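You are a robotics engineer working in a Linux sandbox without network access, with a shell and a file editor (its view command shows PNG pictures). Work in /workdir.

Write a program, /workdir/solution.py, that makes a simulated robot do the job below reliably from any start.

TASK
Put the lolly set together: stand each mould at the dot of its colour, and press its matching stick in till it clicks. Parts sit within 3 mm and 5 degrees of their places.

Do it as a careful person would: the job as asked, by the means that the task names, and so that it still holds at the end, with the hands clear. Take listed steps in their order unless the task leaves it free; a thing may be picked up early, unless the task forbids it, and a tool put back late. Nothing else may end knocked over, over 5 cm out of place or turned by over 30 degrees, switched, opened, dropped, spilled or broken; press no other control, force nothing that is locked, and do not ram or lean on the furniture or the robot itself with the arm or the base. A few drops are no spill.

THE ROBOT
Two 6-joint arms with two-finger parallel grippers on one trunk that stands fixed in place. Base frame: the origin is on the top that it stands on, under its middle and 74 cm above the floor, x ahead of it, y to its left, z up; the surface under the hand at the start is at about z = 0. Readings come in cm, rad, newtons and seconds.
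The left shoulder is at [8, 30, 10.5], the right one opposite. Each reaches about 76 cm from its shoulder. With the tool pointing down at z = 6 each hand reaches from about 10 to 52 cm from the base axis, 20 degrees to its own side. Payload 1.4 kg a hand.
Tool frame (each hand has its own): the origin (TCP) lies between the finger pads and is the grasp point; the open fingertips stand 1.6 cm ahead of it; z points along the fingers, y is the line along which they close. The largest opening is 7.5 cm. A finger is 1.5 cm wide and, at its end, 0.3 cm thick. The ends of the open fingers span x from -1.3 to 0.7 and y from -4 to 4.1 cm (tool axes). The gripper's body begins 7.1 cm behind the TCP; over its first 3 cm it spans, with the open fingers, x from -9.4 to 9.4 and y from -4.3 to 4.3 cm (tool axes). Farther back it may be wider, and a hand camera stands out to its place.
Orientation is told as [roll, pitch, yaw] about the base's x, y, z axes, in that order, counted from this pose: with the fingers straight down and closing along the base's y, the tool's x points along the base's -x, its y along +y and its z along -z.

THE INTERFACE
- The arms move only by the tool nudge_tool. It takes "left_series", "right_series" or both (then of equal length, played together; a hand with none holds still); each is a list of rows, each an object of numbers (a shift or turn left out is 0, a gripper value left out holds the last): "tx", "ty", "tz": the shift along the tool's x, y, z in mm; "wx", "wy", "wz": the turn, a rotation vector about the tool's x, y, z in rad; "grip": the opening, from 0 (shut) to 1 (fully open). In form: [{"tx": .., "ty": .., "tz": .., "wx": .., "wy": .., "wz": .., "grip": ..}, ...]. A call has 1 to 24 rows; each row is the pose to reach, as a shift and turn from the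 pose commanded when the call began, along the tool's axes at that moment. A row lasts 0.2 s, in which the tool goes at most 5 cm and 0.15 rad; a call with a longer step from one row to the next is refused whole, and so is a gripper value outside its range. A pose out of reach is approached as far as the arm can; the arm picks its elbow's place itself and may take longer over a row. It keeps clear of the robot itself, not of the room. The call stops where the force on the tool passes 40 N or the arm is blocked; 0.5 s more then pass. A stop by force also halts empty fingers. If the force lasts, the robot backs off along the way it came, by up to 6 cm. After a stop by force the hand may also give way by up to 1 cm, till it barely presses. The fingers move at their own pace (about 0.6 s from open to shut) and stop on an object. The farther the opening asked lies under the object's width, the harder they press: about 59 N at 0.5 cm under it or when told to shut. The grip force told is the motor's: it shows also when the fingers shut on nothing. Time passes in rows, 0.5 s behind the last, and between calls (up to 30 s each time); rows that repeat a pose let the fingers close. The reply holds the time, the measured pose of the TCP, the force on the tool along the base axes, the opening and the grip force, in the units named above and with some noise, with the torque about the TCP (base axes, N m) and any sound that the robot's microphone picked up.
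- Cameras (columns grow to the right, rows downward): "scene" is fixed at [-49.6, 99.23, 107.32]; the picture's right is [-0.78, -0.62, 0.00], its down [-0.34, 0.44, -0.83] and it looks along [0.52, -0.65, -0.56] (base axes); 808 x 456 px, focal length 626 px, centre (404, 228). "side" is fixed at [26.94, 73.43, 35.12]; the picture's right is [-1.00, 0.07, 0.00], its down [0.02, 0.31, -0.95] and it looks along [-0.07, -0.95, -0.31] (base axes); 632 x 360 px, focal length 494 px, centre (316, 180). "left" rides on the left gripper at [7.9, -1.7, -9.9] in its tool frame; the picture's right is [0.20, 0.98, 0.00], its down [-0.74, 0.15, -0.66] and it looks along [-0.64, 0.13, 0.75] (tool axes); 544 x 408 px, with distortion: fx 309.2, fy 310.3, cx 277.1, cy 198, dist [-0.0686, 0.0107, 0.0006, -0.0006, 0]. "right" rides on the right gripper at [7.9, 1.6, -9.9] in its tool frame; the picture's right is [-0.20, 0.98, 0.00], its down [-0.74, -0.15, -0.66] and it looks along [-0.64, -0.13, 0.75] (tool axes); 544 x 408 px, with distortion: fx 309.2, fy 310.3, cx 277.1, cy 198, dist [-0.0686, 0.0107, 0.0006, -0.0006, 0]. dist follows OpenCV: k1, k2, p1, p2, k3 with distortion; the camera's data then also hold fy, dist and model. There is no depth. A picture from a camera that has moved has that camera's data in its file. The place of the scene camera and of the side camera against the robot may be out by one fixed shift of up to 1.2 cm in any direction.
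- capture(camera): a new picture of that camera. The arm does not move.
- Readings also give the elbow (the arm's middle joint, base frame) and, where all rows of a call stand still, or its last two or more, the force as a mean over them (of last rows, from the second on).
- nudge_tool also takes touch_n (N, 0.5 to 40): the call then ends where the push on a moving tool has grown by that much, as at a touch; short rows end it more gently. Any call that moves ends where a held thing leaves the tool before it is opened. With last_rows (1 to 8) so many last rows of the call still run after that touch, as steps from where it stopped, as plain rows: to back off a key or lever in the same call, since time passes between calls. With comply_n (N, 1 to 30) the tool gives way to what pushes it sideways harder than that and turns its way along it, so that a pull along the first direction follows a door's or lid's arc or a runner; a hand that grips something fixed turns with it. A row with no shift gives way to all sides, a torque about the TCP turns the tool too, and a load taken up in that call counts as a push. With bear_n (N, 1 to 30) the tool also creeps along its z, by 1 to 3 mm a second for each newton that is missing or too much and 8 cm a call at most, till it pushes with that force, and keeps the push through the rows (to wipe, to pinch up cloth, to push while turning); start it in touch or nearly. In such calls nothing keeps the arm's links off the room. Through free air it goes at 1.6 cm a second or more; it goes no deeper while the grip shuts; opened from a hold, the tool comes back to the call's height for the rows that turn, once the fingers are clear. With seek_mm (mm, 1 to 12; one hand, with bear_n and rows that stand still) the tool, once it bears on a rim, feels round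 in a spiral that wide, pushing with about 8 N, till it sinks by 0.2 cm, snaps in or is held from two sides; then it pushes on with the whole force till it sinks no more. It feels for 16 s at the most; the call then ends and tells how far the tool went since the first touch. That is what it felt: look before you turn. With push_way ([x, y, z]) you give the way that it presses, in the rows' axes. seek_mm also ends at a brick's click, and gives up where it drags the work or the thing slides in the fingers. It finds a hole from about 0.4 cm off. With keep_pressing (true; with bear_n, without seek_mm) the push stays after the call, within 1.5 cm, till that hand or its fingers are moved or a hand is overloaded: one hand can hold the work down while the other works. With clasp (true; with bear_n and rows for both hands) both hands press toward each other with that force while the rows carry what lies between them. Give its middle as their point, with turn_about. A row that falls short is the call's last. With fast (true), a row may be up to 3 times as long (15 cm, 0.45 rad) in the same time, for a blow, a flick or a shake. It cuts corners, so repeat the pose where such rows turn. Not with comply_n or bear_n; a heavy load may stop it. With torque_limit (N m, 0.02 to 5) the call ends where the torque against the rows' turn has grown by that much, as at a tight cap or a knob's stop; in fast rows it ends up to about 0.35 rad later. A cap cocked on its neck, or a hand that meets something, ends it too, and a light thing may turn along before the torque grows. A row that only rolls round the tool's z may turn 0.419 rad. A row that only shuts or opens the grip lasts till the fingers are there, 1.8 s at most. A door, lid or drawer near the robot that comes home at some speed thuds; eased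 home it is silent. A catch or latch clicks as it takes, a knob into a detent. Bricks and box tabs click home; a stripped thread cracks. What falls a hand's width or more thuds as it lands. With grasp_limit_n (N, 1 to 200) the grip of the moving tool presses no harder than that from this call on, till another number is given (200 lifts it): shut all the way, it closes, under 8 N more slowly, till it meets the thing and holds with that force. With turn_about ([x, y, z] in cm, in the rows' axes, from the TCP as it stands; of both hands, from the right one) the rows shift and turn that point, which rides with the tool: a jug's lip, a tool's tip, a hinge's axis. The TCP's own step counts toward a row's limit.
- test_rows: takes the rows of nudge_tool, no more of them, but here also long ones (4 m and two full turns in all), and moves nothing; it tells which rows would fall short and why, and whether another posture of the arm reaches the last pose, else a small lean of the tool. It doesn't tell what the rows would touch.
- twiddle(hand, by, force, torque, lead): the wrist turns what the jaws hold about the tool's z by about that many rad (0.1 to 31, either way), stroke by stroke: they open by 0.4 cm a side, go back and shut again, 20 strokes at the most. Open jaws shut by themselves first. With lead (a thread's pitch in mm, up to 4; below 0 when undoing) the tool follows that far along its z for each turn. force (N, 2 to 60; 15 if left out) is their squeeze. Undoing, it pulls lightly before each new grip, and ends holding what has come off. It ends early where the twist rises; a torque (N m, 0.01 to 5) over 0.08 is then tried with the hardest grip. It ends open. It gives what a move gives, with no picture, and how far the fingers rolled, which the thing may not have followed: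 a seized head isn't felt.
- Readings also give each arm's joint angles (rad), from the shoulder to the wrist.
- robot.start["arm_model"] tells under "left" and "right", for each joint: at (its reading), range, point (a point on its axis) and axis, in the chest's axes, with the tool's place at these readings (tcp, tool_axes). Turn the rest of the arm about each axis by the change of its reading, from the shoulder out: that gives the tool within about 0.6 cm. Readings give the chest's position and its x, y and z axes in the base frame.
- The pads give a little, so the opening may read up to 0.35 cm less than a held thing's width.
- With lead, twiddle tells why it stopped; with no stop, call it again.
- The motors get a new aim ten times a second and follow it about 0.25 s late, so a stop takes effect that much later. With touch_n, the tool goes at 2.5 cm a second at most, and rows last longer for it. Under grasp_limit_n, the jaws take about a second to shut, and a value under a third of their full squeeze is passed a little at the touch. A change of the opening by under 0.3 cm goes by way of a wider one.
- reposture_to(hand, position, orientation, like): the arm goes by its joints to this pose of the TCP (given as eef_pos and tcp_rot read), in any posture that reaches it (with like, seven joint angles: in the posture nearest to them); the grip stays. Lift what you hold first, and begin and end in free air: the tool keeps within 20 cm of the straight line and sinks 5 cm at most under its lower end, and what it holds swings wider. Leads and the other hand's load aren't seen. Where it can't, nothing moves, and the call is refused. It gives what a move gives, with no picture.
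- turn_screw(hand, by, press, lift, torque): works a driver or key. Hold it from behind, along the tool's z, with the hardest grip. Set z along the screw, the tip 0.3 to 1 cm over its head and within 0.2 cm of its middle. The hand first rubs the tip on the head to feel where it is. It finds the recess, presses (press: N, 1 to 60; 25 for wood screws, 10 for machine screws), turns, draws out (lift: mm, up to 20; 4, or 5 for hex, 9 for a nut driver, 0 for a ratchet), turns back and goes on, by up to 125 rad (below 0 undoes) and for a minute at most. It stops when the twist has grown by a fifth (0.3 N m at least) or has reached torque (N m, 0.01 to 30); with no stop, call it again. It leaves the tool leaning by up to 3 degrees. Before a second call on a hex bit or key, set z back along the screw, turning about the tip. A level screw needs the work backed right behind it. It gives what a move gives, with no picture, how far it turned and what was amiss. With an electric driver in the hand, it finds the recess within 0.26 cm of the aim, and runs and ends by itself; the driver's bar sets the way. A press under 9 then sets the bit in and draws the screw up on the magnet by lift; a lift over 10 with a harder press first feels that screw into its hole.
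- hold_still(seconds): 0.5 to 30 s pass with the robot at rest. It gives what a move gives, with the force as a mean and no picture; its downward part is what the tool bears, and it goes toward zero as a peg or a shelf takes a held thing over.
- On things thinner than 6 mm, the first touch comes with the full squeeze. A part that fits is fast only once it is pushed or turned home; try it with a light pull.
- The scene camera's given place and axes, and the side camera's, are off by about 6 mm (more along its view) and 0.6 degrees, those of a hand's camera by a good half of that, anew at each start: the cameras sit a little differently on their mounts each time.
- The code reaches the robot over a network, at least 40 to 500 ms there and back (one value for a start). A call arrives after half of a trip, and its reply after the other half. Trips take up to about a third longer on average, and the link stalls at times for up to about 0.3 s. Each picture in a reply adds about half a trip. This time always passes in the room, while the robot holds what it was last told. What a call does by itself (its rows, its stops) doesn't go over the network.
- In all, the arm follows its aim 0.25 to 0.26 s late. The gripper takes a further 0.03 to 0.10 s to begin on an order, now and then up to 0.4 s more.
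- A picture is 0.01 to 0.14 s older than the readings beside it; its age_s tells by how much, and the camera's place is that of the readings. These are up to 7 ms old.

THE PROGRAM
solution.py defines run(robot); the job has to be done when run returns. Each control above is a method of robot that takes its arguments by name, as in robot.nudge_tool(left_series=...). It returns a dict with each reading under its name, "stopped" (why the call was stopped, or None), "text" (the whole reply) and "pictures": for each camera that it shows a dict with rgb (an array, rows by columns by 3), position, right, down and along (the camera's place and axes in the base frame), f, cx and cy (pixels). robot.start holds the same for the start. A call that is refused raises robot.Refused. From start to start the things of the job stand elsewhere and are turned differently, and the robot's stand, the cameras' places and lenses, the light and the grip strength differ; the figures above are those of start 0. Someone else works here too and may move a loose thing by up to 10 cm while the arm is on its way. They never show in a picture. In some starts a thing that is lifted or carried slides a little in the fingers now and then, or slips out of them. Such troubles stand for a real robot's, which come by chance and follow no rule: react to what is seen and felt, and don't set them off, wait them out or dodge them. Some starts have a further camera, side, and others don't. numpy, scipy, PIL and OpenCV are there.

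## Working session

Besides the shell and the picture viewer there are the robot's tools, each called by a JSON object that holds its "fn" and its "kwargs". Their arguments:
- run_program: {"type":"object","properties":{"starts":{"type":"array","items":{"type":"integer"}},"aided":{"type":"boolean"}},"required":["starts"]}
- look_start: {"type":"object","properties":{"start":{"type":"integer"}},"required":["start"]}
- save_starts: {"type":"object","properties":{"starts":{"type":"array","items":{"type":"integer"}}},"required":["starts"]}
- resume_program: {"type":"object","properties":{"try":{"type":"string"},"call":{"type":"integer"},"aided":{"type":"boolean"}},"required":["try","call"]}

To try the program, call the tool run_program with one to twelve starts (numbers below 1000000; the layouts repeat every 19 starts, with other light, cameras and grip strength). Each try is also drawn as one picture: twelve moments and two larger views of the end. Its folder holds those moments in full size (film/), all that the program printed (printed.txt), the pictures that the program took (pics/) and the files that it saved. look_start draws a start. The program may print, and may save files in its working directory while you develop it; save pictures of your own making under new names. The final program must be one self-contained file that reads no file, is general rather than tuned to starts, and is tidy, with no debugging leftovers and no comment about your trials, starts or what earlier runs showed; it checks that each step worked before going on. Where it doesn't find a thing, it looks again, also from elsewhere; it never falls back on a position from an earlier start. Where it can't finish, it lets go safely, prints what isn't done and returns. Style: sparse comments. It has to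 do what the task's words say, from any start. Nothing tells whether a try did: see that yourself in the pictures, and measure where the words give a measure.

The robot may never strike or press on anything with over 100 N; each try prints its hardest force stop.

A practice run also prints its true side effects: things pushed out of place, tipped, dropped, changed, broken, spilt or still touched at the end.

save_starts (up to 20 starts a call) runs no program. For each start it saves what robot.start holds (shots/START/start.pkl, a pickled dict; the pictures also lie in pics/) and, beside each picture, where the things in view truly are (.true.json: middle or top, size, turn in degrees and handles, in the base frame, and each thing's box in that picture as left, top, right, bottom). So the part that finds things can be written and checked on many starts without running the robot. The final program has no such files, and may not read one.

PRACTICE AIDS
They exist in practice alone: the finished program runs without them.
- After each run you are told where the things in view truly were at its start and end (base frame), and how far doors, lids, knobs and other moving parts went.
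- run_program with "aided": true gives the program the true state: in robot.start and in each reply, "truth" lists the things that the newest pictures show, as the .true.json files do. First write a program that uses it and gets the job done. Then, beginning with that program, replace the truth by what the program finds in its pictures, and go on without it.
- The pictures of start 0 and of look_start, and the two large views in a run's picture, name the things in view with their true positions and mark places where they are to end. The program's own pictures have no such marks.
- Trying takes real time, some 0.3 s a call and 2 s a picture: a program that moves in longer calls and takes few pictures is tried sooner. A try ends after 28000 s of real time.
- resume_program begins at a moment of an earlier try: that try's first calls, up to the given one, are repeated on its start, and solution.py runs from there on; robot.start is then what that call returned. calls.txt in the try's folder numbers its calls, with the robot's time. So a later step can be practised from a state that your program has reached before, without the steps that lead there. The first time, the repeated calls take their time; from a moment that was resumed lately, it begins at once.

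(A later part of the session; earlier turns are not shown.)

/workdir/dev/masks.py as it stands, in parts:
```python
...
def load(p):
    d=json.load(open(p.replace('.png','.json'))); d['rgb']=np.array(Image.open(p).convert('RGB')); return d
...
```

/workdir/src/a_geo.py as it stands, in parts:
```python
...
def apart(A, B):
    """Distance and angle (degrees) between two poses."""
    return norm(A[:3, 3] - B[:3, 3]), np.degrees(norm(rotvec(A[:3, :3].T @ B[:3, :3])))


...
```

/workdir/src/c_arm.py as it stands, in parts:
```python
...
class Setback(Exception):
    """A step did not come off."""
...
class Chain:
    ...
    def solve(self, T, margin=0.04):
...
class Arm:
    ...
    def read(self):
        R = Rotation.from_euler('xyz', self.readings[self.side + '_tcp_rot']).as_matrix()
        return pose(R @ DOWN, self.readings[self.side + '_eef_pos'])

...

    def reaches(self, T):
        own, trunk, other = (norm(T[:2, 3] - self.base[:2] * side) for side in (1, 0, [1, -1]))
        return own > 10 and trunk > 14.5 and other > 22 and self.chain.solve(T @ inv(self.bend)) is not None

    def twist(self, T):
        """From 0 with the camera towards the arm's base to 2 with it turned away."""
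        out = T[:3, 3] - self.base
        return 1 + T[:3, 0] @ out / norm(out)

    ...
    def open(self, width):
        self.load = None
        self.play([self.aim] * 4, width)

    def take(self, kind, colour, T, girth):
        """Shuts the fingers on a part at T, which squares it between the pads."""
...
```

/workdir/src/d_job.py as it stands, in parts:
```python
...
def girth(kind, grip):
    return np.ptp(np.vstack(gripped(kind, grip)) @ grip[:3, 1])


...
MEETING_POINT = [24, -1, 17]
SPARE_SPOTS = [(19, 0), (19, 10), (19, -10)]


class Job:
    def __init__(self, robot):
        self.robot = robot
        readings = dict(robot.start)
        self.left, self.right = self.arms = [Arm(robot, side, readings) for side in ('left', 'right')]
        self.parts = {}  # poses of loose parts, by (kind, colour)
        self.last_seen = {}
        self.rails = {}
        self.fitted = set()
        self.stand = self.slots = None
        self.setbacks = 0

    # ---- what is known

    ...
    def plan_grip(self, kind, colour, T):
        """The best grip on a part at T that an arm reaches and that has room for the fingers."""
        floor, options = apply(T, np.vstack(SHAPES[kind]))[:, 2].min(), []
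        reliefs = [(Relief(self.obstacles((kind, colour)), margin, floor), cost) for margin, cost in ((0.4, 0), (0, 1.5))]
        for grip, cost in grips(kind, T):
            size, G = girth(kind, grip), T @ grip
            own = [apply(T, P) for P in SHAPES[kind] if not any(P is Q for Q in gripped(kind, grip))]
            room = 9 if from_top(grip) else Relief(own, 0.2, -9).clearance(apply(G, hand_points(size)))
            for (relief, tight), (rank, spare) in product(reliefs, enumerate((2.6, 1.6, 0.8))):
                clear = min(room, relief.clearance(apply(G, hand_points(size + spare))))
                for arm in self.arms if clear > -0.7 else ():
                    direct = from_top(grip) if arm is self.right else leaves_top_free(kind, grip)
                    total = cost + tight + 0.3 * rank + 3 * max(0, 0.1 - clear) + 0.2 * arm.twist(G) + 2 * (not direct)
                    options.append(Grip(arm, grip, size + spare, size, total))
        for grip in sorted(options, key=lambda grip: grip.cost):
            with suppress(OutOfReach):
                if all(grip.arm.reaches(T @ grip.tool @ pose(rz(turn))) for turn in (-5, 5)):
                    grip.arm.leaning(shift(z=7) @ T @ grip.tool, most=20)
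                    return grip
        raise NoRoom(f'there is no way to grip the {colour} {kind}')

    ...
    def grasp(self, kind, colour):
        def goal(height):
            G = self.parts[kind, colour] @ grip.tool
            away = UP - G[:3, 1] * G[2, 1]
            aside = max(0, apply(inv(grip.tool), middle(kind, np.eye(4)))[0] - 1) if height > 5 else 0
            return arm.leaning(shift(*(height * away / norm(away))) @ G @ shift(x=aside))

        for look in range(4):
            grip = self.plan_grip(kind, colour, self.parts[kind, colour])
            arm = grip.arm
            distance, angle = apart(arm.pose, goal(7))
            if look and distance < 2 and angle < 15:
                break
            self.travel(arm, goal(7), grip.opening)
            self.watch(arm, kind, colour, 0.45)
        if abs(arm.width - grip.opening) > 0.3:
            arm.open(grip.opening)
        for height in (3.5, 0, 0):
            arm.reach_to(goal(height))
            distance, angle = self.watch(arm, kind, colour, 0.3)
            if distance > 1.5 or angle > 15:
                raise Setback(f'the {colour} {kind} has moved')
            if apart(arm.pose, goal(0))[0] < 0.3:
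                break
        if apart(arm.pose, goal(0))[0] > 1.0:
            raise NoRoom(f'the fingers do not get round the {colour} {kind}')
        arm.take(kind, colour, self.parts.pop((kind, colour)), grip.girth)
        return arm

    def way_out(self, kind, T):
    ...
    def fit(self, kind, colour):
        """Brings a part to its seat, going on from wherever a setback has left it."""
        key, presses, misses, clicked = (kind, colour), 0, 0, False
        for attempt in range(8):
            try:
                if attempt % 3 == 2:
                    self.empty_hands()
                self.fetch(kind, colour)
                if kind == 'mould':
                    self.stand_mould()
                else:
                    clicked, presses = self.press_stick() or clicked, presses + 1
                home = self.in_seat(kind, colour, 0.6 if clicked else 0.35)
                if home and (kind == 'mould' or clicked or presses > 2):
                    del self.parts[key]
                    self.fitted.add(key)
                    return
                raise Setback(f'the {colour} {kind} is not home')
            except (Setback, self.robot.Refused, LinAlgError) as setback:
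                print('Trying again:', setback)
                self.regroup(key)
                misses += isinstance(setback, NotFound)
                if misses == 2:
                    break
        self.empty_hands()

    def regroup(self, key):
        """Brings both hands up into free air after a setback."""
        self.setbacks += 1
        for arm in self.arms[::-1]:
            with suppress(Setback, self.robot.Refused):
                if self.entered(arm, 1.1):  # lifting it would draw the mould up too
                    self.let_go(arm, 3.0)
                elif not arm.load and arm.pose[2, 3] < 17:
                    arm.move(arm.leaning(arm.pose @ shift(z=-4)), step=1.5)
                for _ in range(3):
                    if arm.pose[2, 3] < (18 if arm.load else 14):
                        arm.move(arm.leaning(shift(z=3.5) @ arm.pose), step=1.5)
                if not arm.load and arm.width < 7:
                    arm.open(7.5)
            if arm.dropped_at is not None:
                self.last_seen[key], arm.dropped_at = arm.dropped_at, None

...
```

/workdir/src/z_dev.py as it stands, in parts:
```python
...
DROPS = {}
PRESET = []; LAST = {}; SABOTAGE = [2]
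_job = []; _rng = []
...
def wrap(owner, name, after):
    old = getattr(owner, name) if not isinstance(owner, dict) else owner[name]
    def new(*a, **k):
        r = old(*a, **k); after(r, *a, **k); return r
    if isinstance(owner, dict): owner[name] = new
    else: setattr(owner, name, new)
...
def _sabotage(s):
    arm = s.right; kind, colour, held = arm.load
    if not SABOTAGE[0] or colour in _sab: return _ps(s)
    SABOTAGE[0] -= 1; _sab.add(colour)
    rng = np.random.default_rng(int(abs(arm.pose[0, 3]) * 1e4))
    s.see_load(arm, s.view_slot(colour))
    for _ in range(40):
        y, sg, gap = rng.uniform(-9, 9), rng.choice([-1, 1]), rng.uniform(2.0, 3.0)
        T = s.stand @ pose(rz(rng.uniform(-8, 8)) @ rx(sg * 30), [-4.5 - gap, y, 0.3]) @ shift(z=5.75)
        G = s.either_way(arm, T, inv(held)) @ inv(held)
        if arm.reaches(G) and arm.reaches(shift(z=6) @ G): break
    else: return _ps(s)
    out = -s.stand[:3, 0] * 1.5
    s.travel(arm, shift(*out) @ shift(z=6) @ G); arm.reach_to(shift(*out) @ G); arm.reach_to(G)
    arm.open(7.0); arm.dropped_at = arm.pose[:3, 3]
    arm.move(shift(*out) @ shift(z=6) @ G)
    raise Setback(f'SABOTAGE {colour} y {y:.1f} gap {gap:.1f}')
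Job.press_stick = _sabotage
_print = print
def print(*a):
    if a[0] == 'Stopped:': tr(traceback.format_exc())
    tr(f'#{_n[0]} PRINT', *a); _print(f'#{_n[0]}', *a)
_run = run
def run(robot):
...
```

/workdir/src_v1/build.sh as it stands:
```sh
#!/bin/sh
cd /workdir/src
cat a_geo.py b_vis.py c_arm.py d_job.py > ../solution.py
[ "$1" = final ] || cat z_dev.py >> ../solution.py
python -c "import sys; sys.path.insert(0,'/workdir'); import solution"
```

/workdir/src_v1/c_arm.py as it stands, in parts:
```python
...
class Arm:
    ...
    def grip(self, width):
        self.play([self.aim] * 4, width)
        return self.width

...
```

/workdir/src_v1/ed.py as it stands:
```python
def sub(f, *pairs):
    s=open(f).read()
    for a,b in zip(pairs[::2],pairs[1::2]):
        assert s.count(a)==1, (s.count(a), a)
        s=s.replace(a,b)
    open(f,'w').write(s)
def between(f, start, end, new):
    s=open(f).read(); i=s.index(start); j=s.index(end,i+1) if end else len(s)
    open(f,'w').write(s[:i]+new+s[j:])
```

```bash
cd /workdir; for s in 64 65 66 67 68 69; do echo "== $s"; grep -A70 SABOTAGE runs/025_start$s/trace.txt | grep "SABOTAGE\|PLAN\|SOLVE" -A0 | grep -v "^--" | awk '/SABOTAGE/{n=0; print; next} /PLAN/{if(n++<2) print}' | cut -c1-150; done; awk -v a=420 -v b=467 '{n=$1; sub("#","",n); n+=0} n>=a && n<=b' runs/025_start66/trace.txt | cut -c1-190 | grep -v " n=2 "
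```

```text
== 64
#284 PRINT Trying again: SABOTAGE red y -7.1 gap 2.8
  #293 PLAN 2.7 right at [-0.    0.48 -3.53] z [-0.   -1.   -0.01] y [-1.  0. -0.] open 2.0
  #295 PLAN 3.1 right at [0.   0.85 2.47] z [-0.   -0.99  0.15] y [1. 0. 0.] open 4.9
#413 PRINT Trying again: SABOTAGE yellow y -1.6 gap 2.6
  #422 PLAN 4.5 right at [-0.   -0.47 -3.57] z [-0.    0.98 -0.18] y [1. 0. 0.] open 2.0
  #424 PLAN 2.8 right at [ 0.   -1.    2.41] z [-0.    0.94 -0.33] y [ 1.  0. -0.] open 4.9
== 65
#265 PRINT Trying again: SABOTAGE red y -0.6 gap 2.9
  #275 PLAN 2.7 right at [ 0.    0.49 -3.52] z [ 0.   -1.   -0.02] y [-1.  0.  0.] open 2.0
  #277 PLAN 3.1 right at [-0.    0.49 -3.49] z [-0.   -0.98  0.18] y [-1.  0.  0.] open 2.0
#394 PRINT Trying again: SABOTAGE yellow y -7.9 gap 2.1
  #404 PLAN 2.5 right at [ 0.    0.49 -3.51] z [ 0.   -1.   -0.04] y [-1. -0. -0.] open 2.8
  #406 PLAN 2.6 right at [0.   0.95 2.41] z [ 0.   -0.9   0.44] y [ 1.  0. -0.] open 4.9
== 66
#258 PRINT Trying again: SABOTAGE red y -8.2 gap 2.8
  #272 PLAN 2.0 right at [-0.    0.49 -3.51] z [-0.   -1.   -0.04] y [-1.  0.  0.] open 3.8
  #274 PLAN 2.0 right at [ 0.    0.49 -3.5 ] z [-0.   -1.   -0.06] y [-1.  0.  0.] open 3.8
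#396 PRINT Trying again: SABOTAGE yellow y -7.7 gap 2.5
== 67
#254 PRINT Trying again: SABOTAGE red y 3.3 gap 3.0
  #263 PLAN 3.1 right at [-0.    0.49 -3.52] z [-0.   -0.96 -0.28] y [-1.  0.  0.] open 2.0
  #265 PLAN 2.9 right at [0.   1.06 2.35] z [-0.   -0.96 -0.29] y [-1. -0.  0.] open 4.9
#366 PRINT Trying again: SABOTAGE yellow y 4.0 gap 2.2
  #376 PLAN 2.5 right at [ 0.    0.49 -3.51] z [-0.   -1.   -0.04] y [-1. -0. -0.] open 2.8
  #378 PLAN 2.5 right at [ 0.    0.49 -3.5 ] z [-0.   -0.95 -0.31] y [-1. -0. -0.] open 3.8
== 68
#273 PRINT Trying again: SABOTAGE red y -7.1 gap 2.3
  #280 PLAN 2.1 right at [ 0.    0.49 -3.51] z [-0.   -1.   -0.03] y [-1. -0. -0.] open 3.8
  #282 PLAN 2.4 right at [-0.    0.49 -3.49] z [ 0.   -1.   -0.08] y [-1.  0.  0.] open 2.8
#382 PRINT Trying again: SABOTAGE yellow y -2.2 gap 2.1
  #390 PLAN 2.1 right at [ 0.    0.49 -3.52] z [-0.   -1.   -0.03] y [-1. -0. -0.] open 3.8
  #392 PLAN 2.7 right at [ 0.    0.49 -3.49] z [-0.   -1.   -0.07] y [-1. -0. -0.] open 2.0
== 69
#289 PRINT Trying again: SABOTAGE red y 7.5 gap 2.7
  #298 PLAN 2.8 right at [0.   1.09 2.35] z [-0.   -0.96 -0.29] y [-1. -0.  0.] open 4.9
  #300 PLAN 2.9 right at [0.   0.92 2.42] z [-0.   -0.95 -0.33] y [-1.  0.  0.] open 4.9
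#415 PRINT Trying again: SABOTAGE yellow y -4.9 gap 2.6
  #425 PLAN 2.2 right at [ 0.    0.48 -3.53] z [-0.   -0.86  0.5 ] y [ 1. -0. -0.] open 3.8
  #427 PLAN 2.2 right at [ 0.    0.49 -3.51] z [-0.   -1.   -0.04] y [-1.  0.  0.] open 3.8
  #420 r n=16 at [ 15.99 -51.96  17.71] off [ 0.14 -0.26 -0.29] [0.13 0.12 0.5 ] F [ 0.8 -1.1  0.7] w 7.01 
  #421 stand NOT SEEN [0.0]
  #421 find yellow mould: none
  #422 r n=8 at [ 27.72 -52.    17.78] off [-0.31  0.24 -0.22] [0.08 0.09 0.12] F [-2.   1.1 -2. ] w 7.01 
  #423 stand NOT SEEN [0.0]
  #423 find yellow mould: none
  #424 l n=7 at [37.52  2.68 18.31] off [-0.14  0.04  0.31] [ 0.13 -0.51 -0.01] F [-3.1  2.3 -2.3] w 7.46 
  #425 stand [0.92] [ 37.81 -20.42   0.17] -34.1 bend [-1.56  0.12  0.26] ([37.5, -20.2, 3.2], -35.0)
  #425 find yellow mould 0.54 mid [ 39.35 -18.39   5.34] zaxis [-0.    0.01  1.  ] xhead -33.9 ([38.9, -18.0, 5.3], -125.0)
  #426 r n=7 at [ 37.79 -51.95  17.95] off [-0.16  0.11 -0.05] [ 0.11 -0.13  0.37] F [-0.5 -0.2  0.8] w 7.01 
  #427 stand NOT SEEN [0.0]
  #427 find yellow mould: none
  #428 l n=23 at [12.84 18.13 18.02] off [ 0.1  -0.15  0.02] [-0.16 -0.19  0.2 ] F [ 0.  -0.9  1.4] w 7.46 
  #429 stand NOT SEEN [0.0]
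  #429 find yellow mould 0.00 mid [ 39.27 -18.27   5.42] zaxis [ 0. -0.  1.] xhead -34.1 ([38.9, -18.0, 5.3], -125.0)
  #430 l n=11 at [27.09 14.6  17.93] off [-0.3  -0.11 -0.07] [-0.03  0.18 -0.66] F [-2.   0.7 -1.4] w 7.46 
  #431 stand NOT SEEN [0.0]
  #431 find yellow mould 0.20 mid [ 39.63 -18.15   1.83] zaxis [-0.01  0.07  1.  ] xhead -32.9 ([38.9, -18.0, 5.3], -125.0)
  #432 l n=7 at [37.71 14.39 18.13] off [-0.12 -0.22  0.13] [ 0.01 -0.27 -0.29] F [-0.3  0.2 -0.3] w 7.46 
  #433 stand NOT SEEN [0.0]
  #433 find yellow mould: none
  #434 l n=9 at [27.56 26.37 17.8 ] off [-0.02 -0.17 -0.2 ] [ 0.17  0.41 -0.36] F [ 0.9 -1.1 -0.8] w 7.46 
  #435 stand NOT SEEN [0.0]
  #435 find yellow mould: none
  #436 l n=7 at [38.49 26.27 17.9 ] off [-0.16 -0.19 -0.1 ] [ 0.22 -0.31 -0.21] F [-2.5 -2.3 -1.4] w 7.46 
  #437 stand NOT SEEN [0.0]
  #437 find yellow mould: none
  #438 r n=17 at [ 29.05 -25.56  17.8 ] off [ 0.03 -0.28 -0.2 ] [-0.05 -0.11  0.41] F [1.7 0.5 0. ] w 7.01 
  #439 stand [0.84, 0.84] [ 37.69 -20.18   0.08] -36.6 bend [-0.12 -1.35 -0.01] ([37.5, -20.2, 3.2], -35.0)
  #439 find yellow mould 0.70 mid [ 39.39 -18.02   5.28] zaxis [-0.02 -0.01  1.  ] xhead -36.6 ([38.9, -18.0, 5.3], -125.0)
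  #440 r n=12 at [ 13.   -15.92  18.04] off [-0.08  0.04  0.04] [ 0.33 -0.39  0.19] F [0.1 0.  1. ] w 7.01 
  #441 stand [0.71] [ 37.14 -20.79  -0.61] -34.9 bend [ 0.17 -0.49  0.1 ] ([37.5, -20.2, 3.2], -35.0)
  #441 find yellow mould 0.57 mid [ 38.98 -18.73   4.5 ] zaxis [0.05 0.01 1.  ] xhead -36.0 ([38.9, -18.0, 5.3], -125.0)
  #442 r n=9 at [ 27.43 -12.96  17.89] off [-0.43  0.14 -0.11] [0.42 0.05 0.62] F [-2.  -1.  -1.7] w 7.01 
  #443 stand [0.27, 0.77] [ 36.74 -20.27  -0.36] -36.6 bend [-0.02  0.19  0.14] ([37.5, -20.2, 3.2], -35.0)
  #443 find yellow mould 0.65 mid [ 38.78 -18.38   4.47] zaxis [ 0.04 -0.02  1.  ] xhead -37.3 ([38.9, -18.0, 5.3], -125.0)
  #444 r n=13 at [ 30.93 -38.32  17.68] off [ 0.2  -0.15 -0.32] [0.35 0.26 0.22] F [ 1.4 -0.3  0.2] w 7.01 
  #445 stand NOT SEEN [0.0]
  #445 find yellow mould: none
  #446 r n=9 at [ 39.95 -25.33  17.89] off [-0.25 -0.09 -0.11] [ 0.27 -0.13  0.35] F [-2.9 -0.5 -1.5] w 7.01 
  #447 stand [0.98] [ 37.72 -19.92  -0.11] -36.5 bend [ 0.08 -1.14  0.01] ([37.5, -20.2, 3.2], -35.0)
  #447 find yellow mould 0.94 mid [ 39.31 -17.74   5.19] zaxis [-0. -0.  1.] xhead -37.4 ([38.9, -18.0, 5.3], -125.0)
  #448 r n=8 at [ 38.16 -13.08  17.81] off [-0.48 -0.06 -0.19] [ 0.15 -0.09  0.39] F [-1.  -0.7 -0.8] w 7.01 
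  #449 stand [0.89, 0.89] [ 37.25 -19.99  -0.12] -36.2 bend [ 0.26 -1.31 -0.02] ([37.5, -20.2, 3.2], -35.0)
  #449 find yellow mould 0.87 mid [ 38.86 -17.94   5.15] zaxis [-0.01  0.01  1.  ] xhead -36.3 ([38.9, -18.0, 5.3], -125.0)
#449 t=654.9 == study ['right', 'stick', 'yellow']
  #450 r n=10 at [ 21.8  -23.26  17.94] off [-0.01  0.11 -0.06] [ 0.04 -0.53  0.39] F [1.1 0.5 0.9] w 7.01 
  #451 stand [0.31, 0.78] [ 37.27 -20.36   0.02] -37.6 bend [-0.11 -0.68  0.07] ([37.5, -20.2, 3.2], -35.0)
  #451 find yellow mould 0.00 mid [ 38.91 -18.26   5.37] zaxis [ 0.   -0.01  1.  ] xhead -36.4 ([38.9, -18.0, 5.3], -125.0)
  #452 r n=19 at [ 23.42 -28.19  17.94] off [ 0.09  0.1  -0.06] [ 0.43 -0.16  0.06] F [1.  0.9 0.8] w 7.01 
  #453 stand NOT SEEN [0.49, 0.49]
  #453 find yellow mould 0.00 mid [ 38.86 -18.3    5.27] zaxis [-0.  0.  1.] xhead -37.6 ([38.9, -18.0, 5.3], -125.0)
  #454 r n=11 at [ 20.71 -26.47  17.68] off [-0.14 -0.12 -0.32] [-0.13  0.07  0.94] F [-1.1  0.7 -1.9] w 7.01 
  #455 stand [0.84] [ 37.44 -20.68  -0.07] -36.6 bend [ 1.1  -0.63 -0.09] ([37.5, -20.2, 3.2], -35.0)
  #455 find yellow mould 0.42 mid [ 39.17 -18.52   5.18] zaxis [0.01 0.01 1.  ] xhead -36.3 ([38.9, -18.0, 5.3], -125.0)
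  #455 find yellow stick 0.83 mid [ 22.43 -27.86   1.31] zaxis [-0.78 -0.57 -0.26] xhead -54.6 ([23.8, -27.3, 1.7], 37.0)
#455 t=666.1 == grasp ['stick', 'yellow']
  #455 PLAN 3.3 right at [0.   1.   2.33] z [-0.   -0.87 -0.5 ] y [-1. -0. -0.] open 4.9
  #456 TEXT None ["right hand out of reach, approached as far as the arm can: row 7 (row 7: the arm would meet the robot's body; short by 0.8 cm and 0.07 rad)"]
  #456 r n=11 at [ 19.81 -28.04  11.72] off [-1.02  0.57  2.84] [-3.12 14.97 -1.61] F [0.6 0.8 1.2] w 4.93 
#456 PRINT Trying again: the right hand did not arrive
#456 t=673.3 == regroup []
  #457 r n=4 at [ 18.24 -29.39  14.7 ] off [ 0.02 -0.03 -0.45] [-0.14  0.05 -0.06] F [-0.2  0.5 -0.9] w 4.93 
  #458 r n=4 at [ 18.27 -29.4   14.75] off [ 0.05 -0.04 -0.4 ] [-0.08 -0.05 -0.17] F [-0.2  1.2 -1.1] w 7.49 
#458 t=676.3 == grasp ['stick', 'yellow']
  #458 PLAN 3.3 right at [0.   1.   2.33] z [-0.   -0.87 -0.5 ] y [-1. -0. -0.] open 4.9
  #459 TEXT None ["right hand out of reach, approached as far as the arm can: row 3 (row 3: the arm would meet the robot's body; short by 1.4 cm and 0.052 rad)"]
  #459 r n=6 at [ 19.43 -29.15  12.12] off [-1.4  -0.54  3.24] [-1.69  7.79 -0.88] F [0.5 0.6 0.8] w 4.91 
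#459 PRINT Trying again: the right hand did not arrive
#459 t=678.0 == regroup []
#459 t=678.0 == grasp ['stick', 'yellow']
  #459 PLAN 3.3 right at [0.   1.   2.33] z [-0.   -0.87 -0.5 ] y [-1. -0. -0.] open 4.9
  #460 TEXT None ["right hand out of reach, approached as far as the arm can: row 2 (row 2: the arm would meet the robot's body; short by 1.9 cm and 0.07 rad)"]
  #460 r n=5 at [ 19.51 -29.14  12.  ] off [-1.32 -0.53  3.12] [-1.57  7.65 -1.16] F [0.3 1.  0.1] w 4.91 
#460 PRINT Trying again: the right hand did not arrive
#460 t=680.2 == regroup []
#460 t=680.2 == grasp ['stick', 'yellow']
  #460 PLAN 3.3 right at [0.   1.   2.33] z [-0.   -0.87 -0.5 ] y [-1. -0. -0.] open 4.9
  #461 TEXT None ["right hand out of reach, approached as far as the arm can: row 2 (row 2: the arm would meet the robot's body; short by 1.8 cm and 0.07 rad)"]
  #461 r n=5 at [ 19.5  -29.12  12.01] off [-1.33 -0.51  3.13] [-1.58  7.65 -0.99] F [ 0.2 -0.6  1.4] w 4.91 
#461 PRINT Trying again: the right hand did not arrive
#461 t=681.9 == regroup []
#461 t=681.9 == grasp ['stick', 'yellow']
  #461 PLAN 3.3 right at [0.   1.   2.33] z [-0.   -0.87 -0.5 ] y [-1. -0. -0.] open 4.9
  #462 TEXT None ["right hand out of reach, approached as far as the arm can: row 2 (row 2: the arm would meet the robot's body; short by 1.6 cm and 0.07 rad)"]
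  #462 r n=5 at [ 19.62 -29.07  12.06] off [-1.21 -0.46  3.18] [-1.52  7.41 -1.06] F [-0.6 -1.5  2.1] w 4.91 
#462 PRINT Trying again: the right hand did not arrive
#462 t=683.6 == regroup []
  #463 r n=4 at [ 17.44 -30.33  14.94] off [-0.17  0.16 -0.27] [-0.03  0.46 -0.06] F [ 0.9  1.4 -1.5] w 4.91 
  #464 r n=4 at [ 17.43 -30.32  14.96] off [-0.18  0.17 -0.25] [-0.01  0.34  0.02] F [ 0.8  1.4 -0.9] w 7.5 
#464 t=686.7 == grasp ['stick', 'yellow']
  #464 PLAN 3.3 right at [0.   1.   2.33] z [-0.   -0.87 -0.5 ] y [-1. -0. -0.] open 4.9
  #465 TEXT None ["right hand out of reach, approached as far as the arm can: row 3 (row 3: the arm would meet the robot's body; short by 1.2 cm and 0.017 rad)"]
  #465 r n=6 at [ 19.13 -29.59  12.18] off [-1.7  -0.98  3.3 ] [-1.25  3.97 -0.6 ] F [-0.4 -2.   0.5] w 4.89 
#465 PRINT Trying again: the right hand did not arrive
#465 t=688.4 == regroup []
#465 t=688.4 == grasp ['stick', 'yellow']
  #465 PLAN 3.3 right at [0.   1.   2.33] z [-0.   -0.87 -0.5 ] y [-1. -0. -0.] open 4.9
  #466 TEXT None ["right hand out of reach, approached as far as the arm can: row 2 (row 2: the arm would meet the robot's body; short by 1.9 cm and 0.035 rad)"]
  #466 r n=5 at [ 19.13 -29.59  12.18] off [-1.7  -0.98  3.3 ] [-1.18  4.02 -0.52] F [ 0.2 -0.2  0.2] w 4.89 
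#466 PRINT Trying again: the right hand did not arrive
#466 t=690.2 == regroup []
#466 t=690.2 == fit ['stick', 'green']
#466 t=690.2 == grasp ['stick', 'green']
  #466 PLAN 0.0 right at [0.  0.  2.9] z [-0.26  0.   -0.97] y [-0. -1.  0.] open 3.8
  #467 r n=17 at [ 28.5  -45.56  16.74] off [-0.13  0.34 -0.47] [ 0.34 -0.18  0.45] F [-0.8  1.4 -1.3] w 3.8 
```

```bash
cd /workdir; cat > dev/body.py <<'E'
import sys,pickle,glob,re; sys.path.insert(0,'/workdir')
import numpy as np
good=[];bad=[]
for d in sorted(glob.glob('runs/0[12]*')):
    try: mv=pickle.load(open(d+'/moves.pkl','rb'))[0]; tx=open(d+'/trace.txt').read()
    except Exception: continue
    body={int(m) for m in re.findall(r'#(\d+) TEXT.*robot\'s body',tx)}
    for m in mv:
        if len(m)<8: continue
        side,A,R,n=m[0],m[1],m[2],m[7]; b=np.array([8,30 if side=='left' else -30])
        f=lambda T:[(round(np.linalg.norm((T@[*p,1])[:2]-b),1),round((T@[*p,1])[2],1)) for p in ((0,0,0),(8,0,-10),(0,0,-14))]
        (bad if n in body else good).append((d[5:],n,f(A),f(R),np.round(A[:3,3])))
for b in bad: print('BAD',b[0],b[1],np.array(b[2]).tolist(),np.array(b[3]).tolist(),b[4])
for k in (1,2):
    for g in sorted(good,key=lambda g:g[3][k][0])[:8]: print('good',k,g[0],g[1],np.array(g[3]).tolist())
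low=[g for g in good if g[3][1][1]<16]
for g in sorted(low,key=lambda g:g[3][1][0])[:12]: print('low',g[0],g[1],np.array(g[3]).tolist())
E
python dev/body.py | awk '!/BAD/ || NR%3==1' | cut -c1-200 | head -70
```

```text
BAD 015_start43 872 [[5.6, 9.5], [8.2, 16.4], [4.4, 22.8]] [[7.0, 12.7], [7.4, 19.6], [4.9, 25.9]] [ 14. -29.   9.]
BAD 015_start43 885 [[5.6, 9.5], [8.2, 16.4], [4.4, 22.8]] [[5.9, 14.0], [8.4, 18.6], [3.3, 25.9]] [ 14. -29.   9.]
BAD 015_start43 1058 [[5.6, 9.5], [7.6, 17.2], [4.0, 23.0]] [[5.8, 15.5], [9.1, 19.9], [3.6, 26.8]] [ 14. -29.   9.]
BAD 015_start43 1066 [[5.6, 9.5], [7.6, 17.2], [4.0, 23.0]] [[4.8, 16.6], [9.8, 20.1], [5.3, 26.9]] [ 14. -29.   9.]
BAD 025_start66 273 [[14.1, 8.8], [4.3, 16.6], [10.7, 22.4]] [[14.1, 9.5], [4.2, 17.3], [10.8, 23.1]] [ 21. -24.   9.]
BAD 025_start66 460 [[12.9, 8.9], [6.6, 10.4], [6.3, 18.9]] [[11.5, 12.0], [6.5, 15.1], [6.4, 23.1]] [ 21. -29.   9.]
BAD 025_start66 465 [[12.9, 8.9], [6.6, 10.4], [6.3, 18.9]] [[11.1, 12.2], [7.0, 14.6], [6.1, 22.8]] [ 21. -29.   9.]
BAD 025_start66 545 [[12.9, 8.9], [6.3, 10.6], [6.1, 19.0]] [[11.4, 12.5], [7.1, 14.3], [6.0, 22.7]] [ 21. -29.   9.]
BAD 025_start66 548 [[12.9, 8.9], [6.3, 10.6], [6.1, 19.0]] [[11.3, 12.4], [7.2, 14.2], [6.0, 22.6]] [ 21. -29.   9.]
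BAD 025_start66 551 [[12.9, 8.9], [6.3, 10.6], [6.1, 19.0]] [[11.4, 12.4], [7.2, 14.2], [6.0, 22.6]] [ 21. -29.   9.]
good 1 024_start109 178 [[11.1, 18.1], [0.4, 25.0], [6.7, 31.3]]
good 1 014_start29 322 [[10.2, 18.0], [0.8, 25.1], [6.1, 31.3]]
good 1 025_start65 274 [[10.0, 18.2], [1.0, 25.5], [6.0, 31.6]]
good 1 012_start13 592 [[13.3, 33.8], [1.4, 30.7], [1.1, 39.4]]
good 1 025_start66 404 [[11.3, 17.9], [1.5, 25.5], [7.7, 31.4]]
good 1 012_start13 564 [[13.2, 33.5], [1.6, 30.7], [1.0, 39.3]]
good 1 017_start48 1361 [[11.7, 18.1], [1.6, 25.9], [8.3, 31.7]]
good 1 017_start58 396 [[10.1, 18.2], [1.6, 25.8], [6.5, 31.7]]
good 2 012_start13 742 [[12.5, 33.6], [2.3, 31.1], [0.2, 39.7]]
good 2 015_start37 320 [[6.3, 18.2], [5.3, 23.5], [0.2, 30.7]]
good 2 012_start13 683 [[12.9, 33.7], [1.8, 30.9], [0.5, 39.6]]
good 2 012_start13 714 [[12.8, 33.7], [1.9, 31.0], [0.5, 39.6]]
good 2 012_start13 772 [[12.1, 33.2], [3.0, 31.1], [0.5, 39.6]]
good 2 012_start6 506 [[11.7, 31.4], [2.6, 29.8], [0.5, 38.3]]
good 2 012_start6 535 [[11.8, 31.6], [2.3, 29.8], [0.5, 38.4]]
good 2 012_start6 562 [[11.8, 31.7], [2.3, 29.9], [0.5, 38.5]]
low 025_start65 385 [[17.2, 7.4], [6.5, 14.0], [13.4, 19.3]]
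low 025_start65 386 [[17.3, 7.3], [6.6, 13.9], [13.6, 19.1]]
low 025_start65 387 [[17.3, 7.3], [6.6, 13.9], [13.6, 19.1]]
low 025_start65 388 [[17.3, 7.3], [6.6, 13.8], [13.5, 19.0]]
low 025_start65 389 [[17.8, 7.3], [7.3, 14.2], [14.5, 19.2]]
low 025_start68 267 [[17.9, 7.3], [7.4, 14.0], [14.4, 19.3]]
low 025_start66 283 [[17.2, 4.0], [7.5, 12.0], [14.2, 17.6]]
low 025_start66 275 [[17.4, 6.2], [7.6, 14.0], [14.2, 19.8]]
low 025_start65 390 [[18.3, 7.2], [7.7, 14.0], [14.7, 19.1]]
low 025_start65 391 [[18.4, 7.2], [7.7, 14.0], [14.7, 19.1]]
low 025_start66 276 [[17.4, 6.0], [7.7, 13.9], [14.3, 19.6]]
low 025_start66 277 [[17.5, 6.2], [7.7, 14.0], [14.3, 19.8]]
```

```bash
cd /workdir/src; python - <<'E'
from ed import *
between('c_arm.py', "    def reaches(self", "    def twist(", '''    def reaches(self, T):
        """Whether the joints allow a pose that keeps hand and camera off the robot itself."""
        own, trunk, other = (norm(T[:2, 3] - self.base[:2] * side) for side in (1, 0, [1, -1]))
        camera = (T @ self.mount)[:3, 3] - self.base
        free = own > 10 and trunk > 14.5 and other > 22 and (camera[2] > 18 or norm(camera[:2]) > 7.5)
        return free and self.chain.solve(T @ inv(self.bend)) is not None

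''')
sub('d_job.py', """            size, G = girth(kind, grip), T @ grip
""", """            size, G = girth(kind, grip), T @ grip
            cost += 0.3 * sum(distance < 1.5 and angle < 12 for distance, angle in map(partial(apart, G), self.tried)) ** 2
""",
"""            arm = grip.arm
            distance, angle = apart(arm.pose, goal(7))
""", """            arm, self.trying = grip.arm, [self.parts[kind, colour] @ grip.tool]
            distance, angle = apart(arm.pose, goal(7))
""",
"""        arm.take(kind, colour, self.parts.pop((kind, colour)), grip.girth)
""", """        arm.take(kind, colour, self.parts.pop((kind, colour)), grip.girth)
        self.trying = []
""",
"""        self.setbacks += 1
""", """        self.setbacks += 1
        self.failed, self.trying = self.failed + self.trying, []
""",
"""        self.setbacks = 0
""", """        self.setbacks = 0
        self.trying, self.failed = [], []  # the tool's poses for the grip under way and for those that failed
""",
"""            cost += 0.3 * sum(distance < 1.5 and angle < 12 for distance, angle in map(partial(apart, G), self.tried)) ** 2
""", """            cost += 0.3 * sum(np.less(apart(G, F), (1.5, 12)).all() for F in self.failed) ** 2
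""",
"""                if misses == 2:
""", """                if misses == 2 or self.right.readings['time'] > PATIENCE:
""",
"SPARE_SPOTS = [(19, 0), (19, 10), (19, -10)]\n", "SPARE_SPOTS = [(19, 0), (19, 10), (19, -10)]\nPATIENCE = 2400  # seconds after which a setback is no longer made good\n")
sub('z_dev.py', """    raise Setback(f'SABOTAGE""", """    _cap[0] = True
    raise Setback(f'SABOTAGE""", "Job.press_stick = _sabotage\n", """Job.press_stick = _sabotage
_cap = [False]; _grips = grips
def grips(kind, T):
    return [g for g in _grips(kind, T) if not _cap[0] or abs(g[0][2, 1]) > 0.7]
wrap(Job, 'lay_down', lambda *a: _cap.__setitem__(0, False))
""", "SABOTAGE = [2]", "SABOTAGE = [2]; PATIENCE = 1200", "rng.uniform(2.0, 3.0)", "rng.uniform(1.6, 2.4)")
E
./build.sh
```

```text
(no output)
```

{"fn": "run_program", "kwargs": {"starts": [71,72,73,74,75,66], "aided": true}}

```text
start 71: the program ran to its end; ended at 986 s after 590 calls; force stops 0; side effects: none; picture: runs/026_start71/film.png
truly, at the start (base frame, cm): lolly stand middle [38.5, -19.4, 3.2], turned -79.0 degrees; red lolly mould middle [40.0, 8.8, 2.0], turned -91.0 degrees; yellow lolly mould middle [30.1, 21.4, 2.0], turned -91.0 degrees; green lolly mould middle [30.0, 9.0, 2.0], turned -91.0 degrees; blue lolly mould middle [40.1, 21.2, 2.0], turned -91.0 degrees; red lolly stick middle [35.5, -48.8, 7.0], turned -84.0 degrees; yellow lolly stick middle [47.9, -47.5, 7.0], turned -84.0 degrees; green lolly stick middle [29.4, -49.4, 7.0], turned -84.0 degrees; blue lolly stick middle [41.7, -48.1, 7.0], turned -84.0 degrees; mould board middle [35.1, 15.1, 0.4], turned -91.0 degrees; stick board middle [38.6, -48.5, 3.4], turned -84.0 degrees; wooden tray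 middle [40.0, 62.2, 1.3], turned -90.0 degrees
truly, at the end (base frame, cm): lolly stand middle [38.6, -19.4, 3.2], turned -79.0 degrees; red lolly mould middle [37.1, -11.7, 5.3], turned -79.0 degrees; yellow lolly mould middle [38.1, -16.8, 5.3], turned -79.0 degrees; green lolly mould middle [39.0, -21.9, 5.3], turned -79.0 degrees; blue lolly mould middle [40.1, -27.0, 5.3], turned -79.0 degrees; red lolly stick middle [37.1, -11.7, 9.2], turned 101.0 degrees; yellow lolly stick middle [38.1, -16.8, 9.2], turned -79.0 degrees; green lolly stick middle [39.0, -21.9, 9.2], turned -79.0 degrees; blue lolly stick middle [40.1, -27.0, 9.1], turned -79.0 degrees; stick board middle [38.6, -48.5, 3.4], turned -84.0 degrees; mould board middle [35.1, 15.1, 0.4], turned -91.0 degrees; wooden tray middle [40.0, 62.2, 1.3], turned -90.0 degrees; lolly set leaflet middle [59.5, -12.5, 13.3], turned -93.0 degrees
#81 Trying again: the yellow mould has moved
#280 Trying again: SABOTAGE red y -2.7 gap 1.8
#407 Trying again: SABOTAGE yellow y 8.1 gap 2.4
#590 The lolly set is together.
#590 calls 590 cpu 84

start 72: the program ran to its end; ended at 944 s after 577 calls; force stops 0; side effects: none; picture: runs/026_start72/film.png
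truly, at the start (base frame, cm): lolly stand middle [38.9, -17.9, 3.2], turned -112.0 degrees; red lolly mould middle [42.3, 9.0, 2.0], turned -86.0 degrees; yellow lolly mould middle [31.5, 20.7, 2.0], turned -86.0 degrees; green lolly mould middle [32.4, 8.4, 2.0], turned -86.0 degrees; blue lolly mould middle [41.5, 21.4, 2.0], turned -86.0 degrees; red lolly stick middle [34.0, -44.5, 7.0], turned -106.0 degrees; yellow lolly stick middle [45.9, -48.0, 7.0], turned -106.0 degrees; green lolly stick middle [28.1, -42.8, 7.0], turned -106.0 degrees; blue lolly stick middle [40.0, -46.3, 7.0], turned -106.0 degrees; mould board middle [36.9, 14.9, 0.4], turned -86.0 degrees; stick board middle [37.0, -45.4, 3.4], turned -106.0 degrees; wooden tray middle [40.0, 62.2, 1.3], turned -90.0 degrees; folded green t-shirt middle [11.6, 60.8, 3.0], turned -89.0 degrees
truly, at the end (base frame, cm): lolly stand middle [38.9, -17.8, 3.2], turned -112.0 degrees; red lolly mould middle [41.8, -10.5, 5.3], turned -112.0 degrees; yellow lolly mould middle [39.9, -15.4, 5.3], turned -112.0 degrees; green lolly mould middle [38.0, -20.2, 5.3], turned -112.0 degrees; blue lolly mould middle [36.1, -25.0, 5.3], turned -112.0 degrees; red lolly stick middle [41.9, -10.5, 9.2], turned -112.0 degrees; yellow lolly stick middle [39.9, -15.4, 9.2], turned -112.0 degrees; green lolly stick middle [38.0, -20.2, 9.2], turned -111.0 degrees; blue lolly stick middle [36.1, -25.0, 9.2], turned -112.0 degrees; stick board middle [37.0, -45.4, 3.4], turned -106.0 degrees; mould board middle [36.9, 14.9, 0.4], turned -86.0 degrees; folded green t-shirt middle [11.6, 60.8, 3.0], turned -89.0 degrees
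#278 Trying again: SABOTAGE red y 3.3 gap 1.7
#393 Trying again: SABOTAGE yellow y -5.9 gap 2.0
#406 Trying again: the right hand did not arrive
#577 The lolly set is together.
#577 calls 577 cpu 83

start 73: the program ran to its end; ended at 849 s after 628 calls; force stops 0; side effects: none; picture: runs/026_start73/film.png
truly, at the start (base frame, cm): lolly stand middle [33.4, -16.2, 3.2], turned -76.0 degrees; red lolly mould middle [43.6, 9.2, 2.0], turned -91.0 degrees; yellow lolly mould middle [33.9, 21.8, 2.0], turned -91.0 degrees; green lolly mould middle [33.7, 9.4, 2.0], turned -91.0 degrees; blue lolly mould middle [43.9, 21.6, 2.0], turned -91.0 degrees; red lolly stick middle [33.4, -42.6, 7.0], turned -99.0 degrees; yellow lolly stick middle [45.6, -44.6, 7.0], turned -99.0 degrees; green lolly stick middle [27.3, -41.6, 7.0], turned -99.0 degrees; blue lolly stick middle [39.5, -43.6, 7.0], turned -99.0 degrees; mould board middle [38.8, 15.5, 0.4], turned -91.0 degrees; stick board middle [36.5, -43.1, 3.4], turned -99.0 degrees; wooden tray middle [40.0, 62.2, 1.3], turned -90.0 degrees; folded green t-shirt middle [11.6, 60.8, 3.0], turned -89.0 degrees; folded green t-shirt middle [12.1, 61.3, 1.0], turned -91.0 degrees
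truly, at the end (base frame, cm): lolly stand middle [33.5, -16.1, 3.2], turned -75.0 degrees; red lolly mould middle [31.5, -8.5, 5.3], turned -75.0 degrees; yellow lolly mould middle [32.9, -13.6, 5.3], turned -75.0 degrees; green lolly mould middle [34.2, -18.6, 5.3], turned -75.0 degrees; blue lolly mould middle [35.5, -23.6, 5.3], turned -74.0 degrees; red lolly stick middle [31.6, -8.5, 9.2], turned -75.0 degrees; yellow lolly stick middle [32.9, -13.6, 9.2], turned 104.0 degrees; green lolly stick middle [34.2, -18.6, 9.2], turned -75.0 degrees; blue lolly stick middle [35.6, -23.6, 9.2], turned -75.0 degrees; stick board middle [36.5, -43.1, 3.4], turned -99.0 degrees; mould board middle [38.8, 15.5, 0.4], turned -91.0 degrees; folded green t-shirt middle [11.6, 60.8, 3.0], turned -89.0 degrees; folded green t-shirt middle [12.1, 61.3, 1.0], turned -91.0 degrees; wooden tray middle [40.0, 62.2, 1.3], turned -90.0 degrees; lolly set leaflet middle [63.0, -17.7, 13.3], turned -89.0 degrees
#258 Trying again: SABOTAGE red y -5.1 gap 2.3
#278 Trying again: there is no way to grip the red stick
#296 Trying again: the right hand did not arrive
#312 Trying again: there is no way to grip the red stick
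#435 Trying again: SABOTAGE yellow y -8.1 gap 2.4
#628 The lolly set is together.
#628 calls 628 cpu 105

start 74: the program ran to its end; ended at 1250 s after 651 calls; force stops 0; side effects: none; picture: runs/026_start74/film.png
truly, at the start (base frame, cm): lolly stand middle [32.0, -12.9, 3.2], turned -81.0 degrees; red lolly mould middle [41.7, 9.1, 2.0], turned -92.0 degrees; yellow lolly mould middle [32.1, 21.7, 2.0], turned -92.0 degrees; green lolly mould middle [31.7, 9.3, 2.0], turned -92.0 degrees; blue lolly mould middle [42.1, 21.5, 2.0], turned -92.0 degrees; red lolly stick middle [33.7, -41.7, 7.0], turned -101.0 degrees; yellow lolly stick middle [45.9, -44.0, 7.0], turned -101.0 degrees; green lolly stick middle [27.6, -40.6, 7.0], turned -101.0 degrees; blue lolly stick middle [39.8, -42.8, 7.0], turned -101.0 degrees; mould board middle [36.9, 15.4, 0.4], turned -92.0 degrees; stick board middle [36.7, -42.3, 3.4], turned -101.0 degrees; wooden tray middle [40.0, 62.2, 1.3], turned -90.0 degrees; lolly set leaflet middle [61.8, -9.5, 13.3], turned -89.0 degrees
truly, at the end (base frame, cm): lolly stand middle [32.1, -12.9, 3.2], turned -80.0 degrees; red lolly mould middle [30.7, -5.2, 5.3], turned -81.0 degrees; yellow lolly mould middle [31.6, -10.3, 5.3], turned -81.0 degrees; green lolly mould middle [32.4, -15.4, 5.3], turned -80.0 degrees; blue lolly mould middle [33.3, -20.6, 5.3], turned -80.0 degrees; red lolly stick middle [26.2, -19.3, 2.2], turned 65.0 degrees; yellow lolly stick middle [45.9, -44.0, 7.0], turned -101.0 degrees; green lolly stick middle [27.6, -40.6, 7.0], turned -101.0 degrees; blue lolly stick middle [39.8, -42.8, 7.0], turned -101.0 degrees; stick board middle [36.7, -42.3, 3.4], turned -101.0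 degrees; mould board middle [36.9, 15.4, 0.4], turned -92.0 degrees; wooden tray middle [40.0, 62.2, 1.3], turned -90.0 degrees
ck
#358 Trying again: there is no way to grip the yellow stick
#358 Trying again: there is no way to grip the green stick
#366 Trying again: there is no way to grip the green stick
#374 Trying again: there is no way to grip the green stick
#382 Trying again: there is no way to grip the green stick
#390 Trying again: there is no way to grip the green stick
#398 Trying again: there is no way to grip the green stick
#406 Trying again: there is no way to grip the green stick
#414 Trying again: there is no way to grip the green stick
#414 Trying again: there is no way to grip the blue stick
#422 Trying again: there is no way to grip the blue stick
#430 Trying again: there is no way to grip the blue stick
#438 Trying again: there is no way to grip the blue stick
#446 Trying again: there is no way to grip the blue stick
#454 Trying again: there is no way to grip the blue stick
#462 Trying again: there is no way to grip the blue stick
#470 Trying again: there is no way to grip the blue stick
#476 Trying again: the right hand did not arrive
#482 Trying again: the right hand did not arrive
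#488 Trying again: the right hand did not arrive
#490 Trying again: there is no way to grip the red stick
#504 Trying again: the right hand did not arrive
#507 Trying again: the right hand did not arrive
#510 Trying again: the right hand did not arrive
#513 Trying again: the right hand did not arrive
#521 Trying again: there is no way to grip the yellow stick
#530 Trying again: there is no way to grip the yellow stick
#538 Trying again: there is no way to grip the yellow stick
#546 Trying again: there is no way to grip the yellow stick
#554 Trying again: there is no way to grip the yellow stick
#562 Trying again: there is no way to grip the yellow stick
#570 Trying again: there is no way to grip the yellow stick
#578 Trying again: there is no way to grip the yellow stick
#586 Trying again: there is no way to grip the green stick
#594 Trying again: there is no way to grip the green stick
#602 Trying again: there is no way to grip the green stick
#610 Trying again: there is no way to grip the green stick
#618 Trying again: there is no way to grip the green stick
#626 Trying again: there is no way to grip the green stick
#634 Trying again: there is no way to grip the green stick
#642 Trying again: there is no way to grip the green stick
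#650 Trying again: there is no way to grip the blue stick
#651 Not in place: red stick, yellow stick, green stick, blue stick
#651 calls 651 cpu 408

start 75: the program ran to its end; ended at 1083 s after 671 calls; force stops 0; side effects: none; picture: runs/026_start75/film.png
truly, at the start (base frame, cm): lolly stand middle [38.6, -19.2, 3.2], turned -65.0 degrees; red lolly mould middle [41.1, 8.9, 2.0], turned -93.0 degrees; yellow lolly mould middle [31.7, 21.7, 2.0], turned -93.0 degrees; green lolly mould middle [31.1, 9.3, 2.0], turned -93.0 degrees; blue lolly mould middle [41.7, 21.3, 2.0], turned -93.0 degrees; red lolly stick middle [34.2, -46.5, 7.0], turned -66.0 degrees; yellow lolly stick middle [45.5, -41.5, 7.0], turned -66.0 degrees; green lolly stick middle [28.5, -49.0, 7.0], turned -66.0 degrees; blue lolly stick middle [39.9, -44.0, 7.0], turned -66.0 degrees; mould board middle [36.4, 15.3, 0.4], turned -93.0 degrees; stick board middle [37.0, -45.2, 3.4], turned -66.0 degrees; wooden tray middle [40.0, 62.2, 1.3], turned -90.0 degrees; folded green t-shirt middle [11.6, 60.8, 3.0], turned -89.0 degrees; folded green t-shirt middle [12.1, 61.3, 1.0], turned -91.0 degrees
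truly, at the end (base frame, cm): lolly stand middle [38.6, -19.2, 3.2], turned -65.0 degrees; red lolly mould middle [35.3, -12.2, 5.3], turned -65.0 degrees; yellow lolly mould middle [37.6, -16.8, 5.3], turned -65.0 degrees; green lolly mould middle [39.8, -21.6, 5.3], turned -65.0 degrees; blue lolly mould middle [42.0, -26.3, 5.3], turned -65.0 degrees; red lolly stick middle [35.3, -12.1, 9.2], turned 115.0 degrees; yellow lolly stick middle [37.6, -16.8, 9.2], turned -65.0 degrees; green lolly stick middle [39.8, -21.6, 9.2], turned -65.0 degrees; blue lolly stick middle [42.0, -26.3, 9.2], turned -65.0 degrees; stick board middle [37.0, -45.2, 3.4], turned -66.0 degrees; mould board middle [36.4, 15.3, 0.4], turned -93.0 degrees; folded green t-shirt middle [11.6, 60.8, 3.0], turned -89.0 degrees; folded green t-shirt middle [12.1, 61.3, 1.0], turned -91.0 degrees; wooden tray middle [40.0, 62.2, 1.3], turned -90.0 degrees; lolly set leaflet middle [60.5, -11.2, 13.3], turned -90.0 degrees
#300 Trying again: SABOTAGE red y -0.0 gap 1.9
#345 Trying again: the left hand cannot reach [14.  3.  3.]
#346 Trying again: the left hand cannot reach [14.  4. 10.]
#349 Trying again: the left hand cannot reach [14.  4. 10.]
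#349 Trying again: the left hand cannot reach [14.  4. 10.]
#349 Trying again: the left hand cannot reach [14.  4. 10.]
#349 Trying again: the left hand cannot reach [14.  4. 10.]
#349 Trying again: the left hand cannot reach [14.  4. 10.]
#377 Trying again: SABOTAGE yellow y 5.2 gap 2.1
#567 Trying again: the left hand cannot reach [14.  3. 11.]
#571 Trying again: the left hand cannot reach [14.  3. 11.]
#572 Trying again: the left hand cannot reach [14.  3. 11.]
#671 The lolly set is together.
#671 calls 671 cpu 101

start 66: the program ran to its end; ended at 1576 s after 820 calls; force stops 0; side effects: none; picture: runs/026_start66/film.png
truly, at the start (base frame, cm): lolly stand middle [37.4, -20.2, 3.2], turned -125.0 degrees; red lolly mould middle [42.7, 8.3, 2.0], turned -93.0 degrees; yellow lolly mould middle [33.3, 21.2, 2.0], turned -93.0 degrees; green lolly mould middle [32.7, 8.8, 2.0], turned -93.0 degrees; blue lolly mould middle [43.3, 20.7, 2.0], turned -93.0 degrees; red lolly stick middle [34.4, -47.9, 7.0], turned -105.0 degrees; yellow lolly stick middle [46.4, -51.0, 7.0], turned -105.0 degrees; green lolly stick middle [28.4, -46.3, 7.0], turned -105.0 degrees; blue lolly stick middle [40.4, -49.5, 7.0], turned -105.0 degrees; mould board middle [38.0, 14.8, 0.4], turned -93.0 degrees; stick board middle [37.4, -48.7, 3.4], turned -105.0 degrees; wooden tray middle [40.0, 62.2, 1.3], turned -90.0 degrees; folded green t-shirt middle [11.6, 60.8, 3.0], turned -89.0 degrees
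truly, at the end (base frame, cm): lolly stand middle [37.4, -20.2, 3.2], turned -125.0 degrees; red lolly mould middle [41.9, -13.7, 5.3], turned -125.0 degrees; yellow lolly mould middle [38.9, -18.0, 5.3], turned -125.0 degrees; green lolly mould middle [35.9, -22.3, 5.3], turned -125.0 degrees; blue lolly mould middle [33.0, -26.7, 5.3], turned -126.0 degrees; red lolly stick middle [13.7, -16.2, 1.7], turned -80.0 degrees; yellow lolly stick middle [46.4, -51.0, 7.0], turned -105.0 degrees; green lolly stick middle [28.4, -46.3, 7.0], turned -105.0 degrees; blue lolly stick middle [40.4, -49.5, 7.0], turned -105.0 degrees; stick board middle [37.4, -48.7, 3.4], turned -105.0 degrees; mould board middle [38.0, 14.8, 0.4], turned -93.0 degrees; folded green t-shirt middle [11.6, 60.8, 3.0], turned -89.0 degrees; folded green t-shirt middle [12.1, 61.3, 1.0], turned -91.0 degrees; wooden tray middle [40.0, 62.2, 1.3], turned -90.0 degrees; lolly set leaflet middle [61.2, -13.7, 13.3], turned -90.0 degrees
#273 Trying again: SABOTAGE red y -5.7 gap 1.9
#284 Trying again: the right hand did not arrive
#287 Trying again: the right hand did not arrive
#300 Trying again: a part has slipped out of the right hand
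#424 Trying again: the red stick is not found
#559 Trying again: the red stick is not found
#559 Trying again: there is no way to grip the yellow stick
#567 Trying again: there is no way to grip the yellow stick
#575 Trying again: there is no way to grip the yellow stick
#583 Trying again: there is no way to grip the yellow stick
#591 Trying again: there is no way to grip the yellow stick
#599 Trying again: there is no way to grip the yellow stick
#607 Trying again: there is no way to grip the yellow stick
#615 Trying again: there is no way to grip the yellow stick
#615 Trying again: there is no way to grip the green stick
#623 Trying again: there is no way to grip the green stick
#631 Trying again: there is no way to grip the green stick
#639 Trying again: there is no way to grip the green stick
#647 Trying again: there is no way to grip the green stick
#655 Trying again: there is no way to grip the green stick
#655 Trying again: there is no way to grip the blue stick
#794 Trying again: the red stick is not found
#802 Trying again: there is no way to grip the yellow stick
#810 Trying again: there is no way to grip the green stick
#818 Trying again: there is no way to grip the blue stick
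#820 Not in place: red stick, yellow stick, green stick, blue stick
#820 calls 820 cpu 271
```

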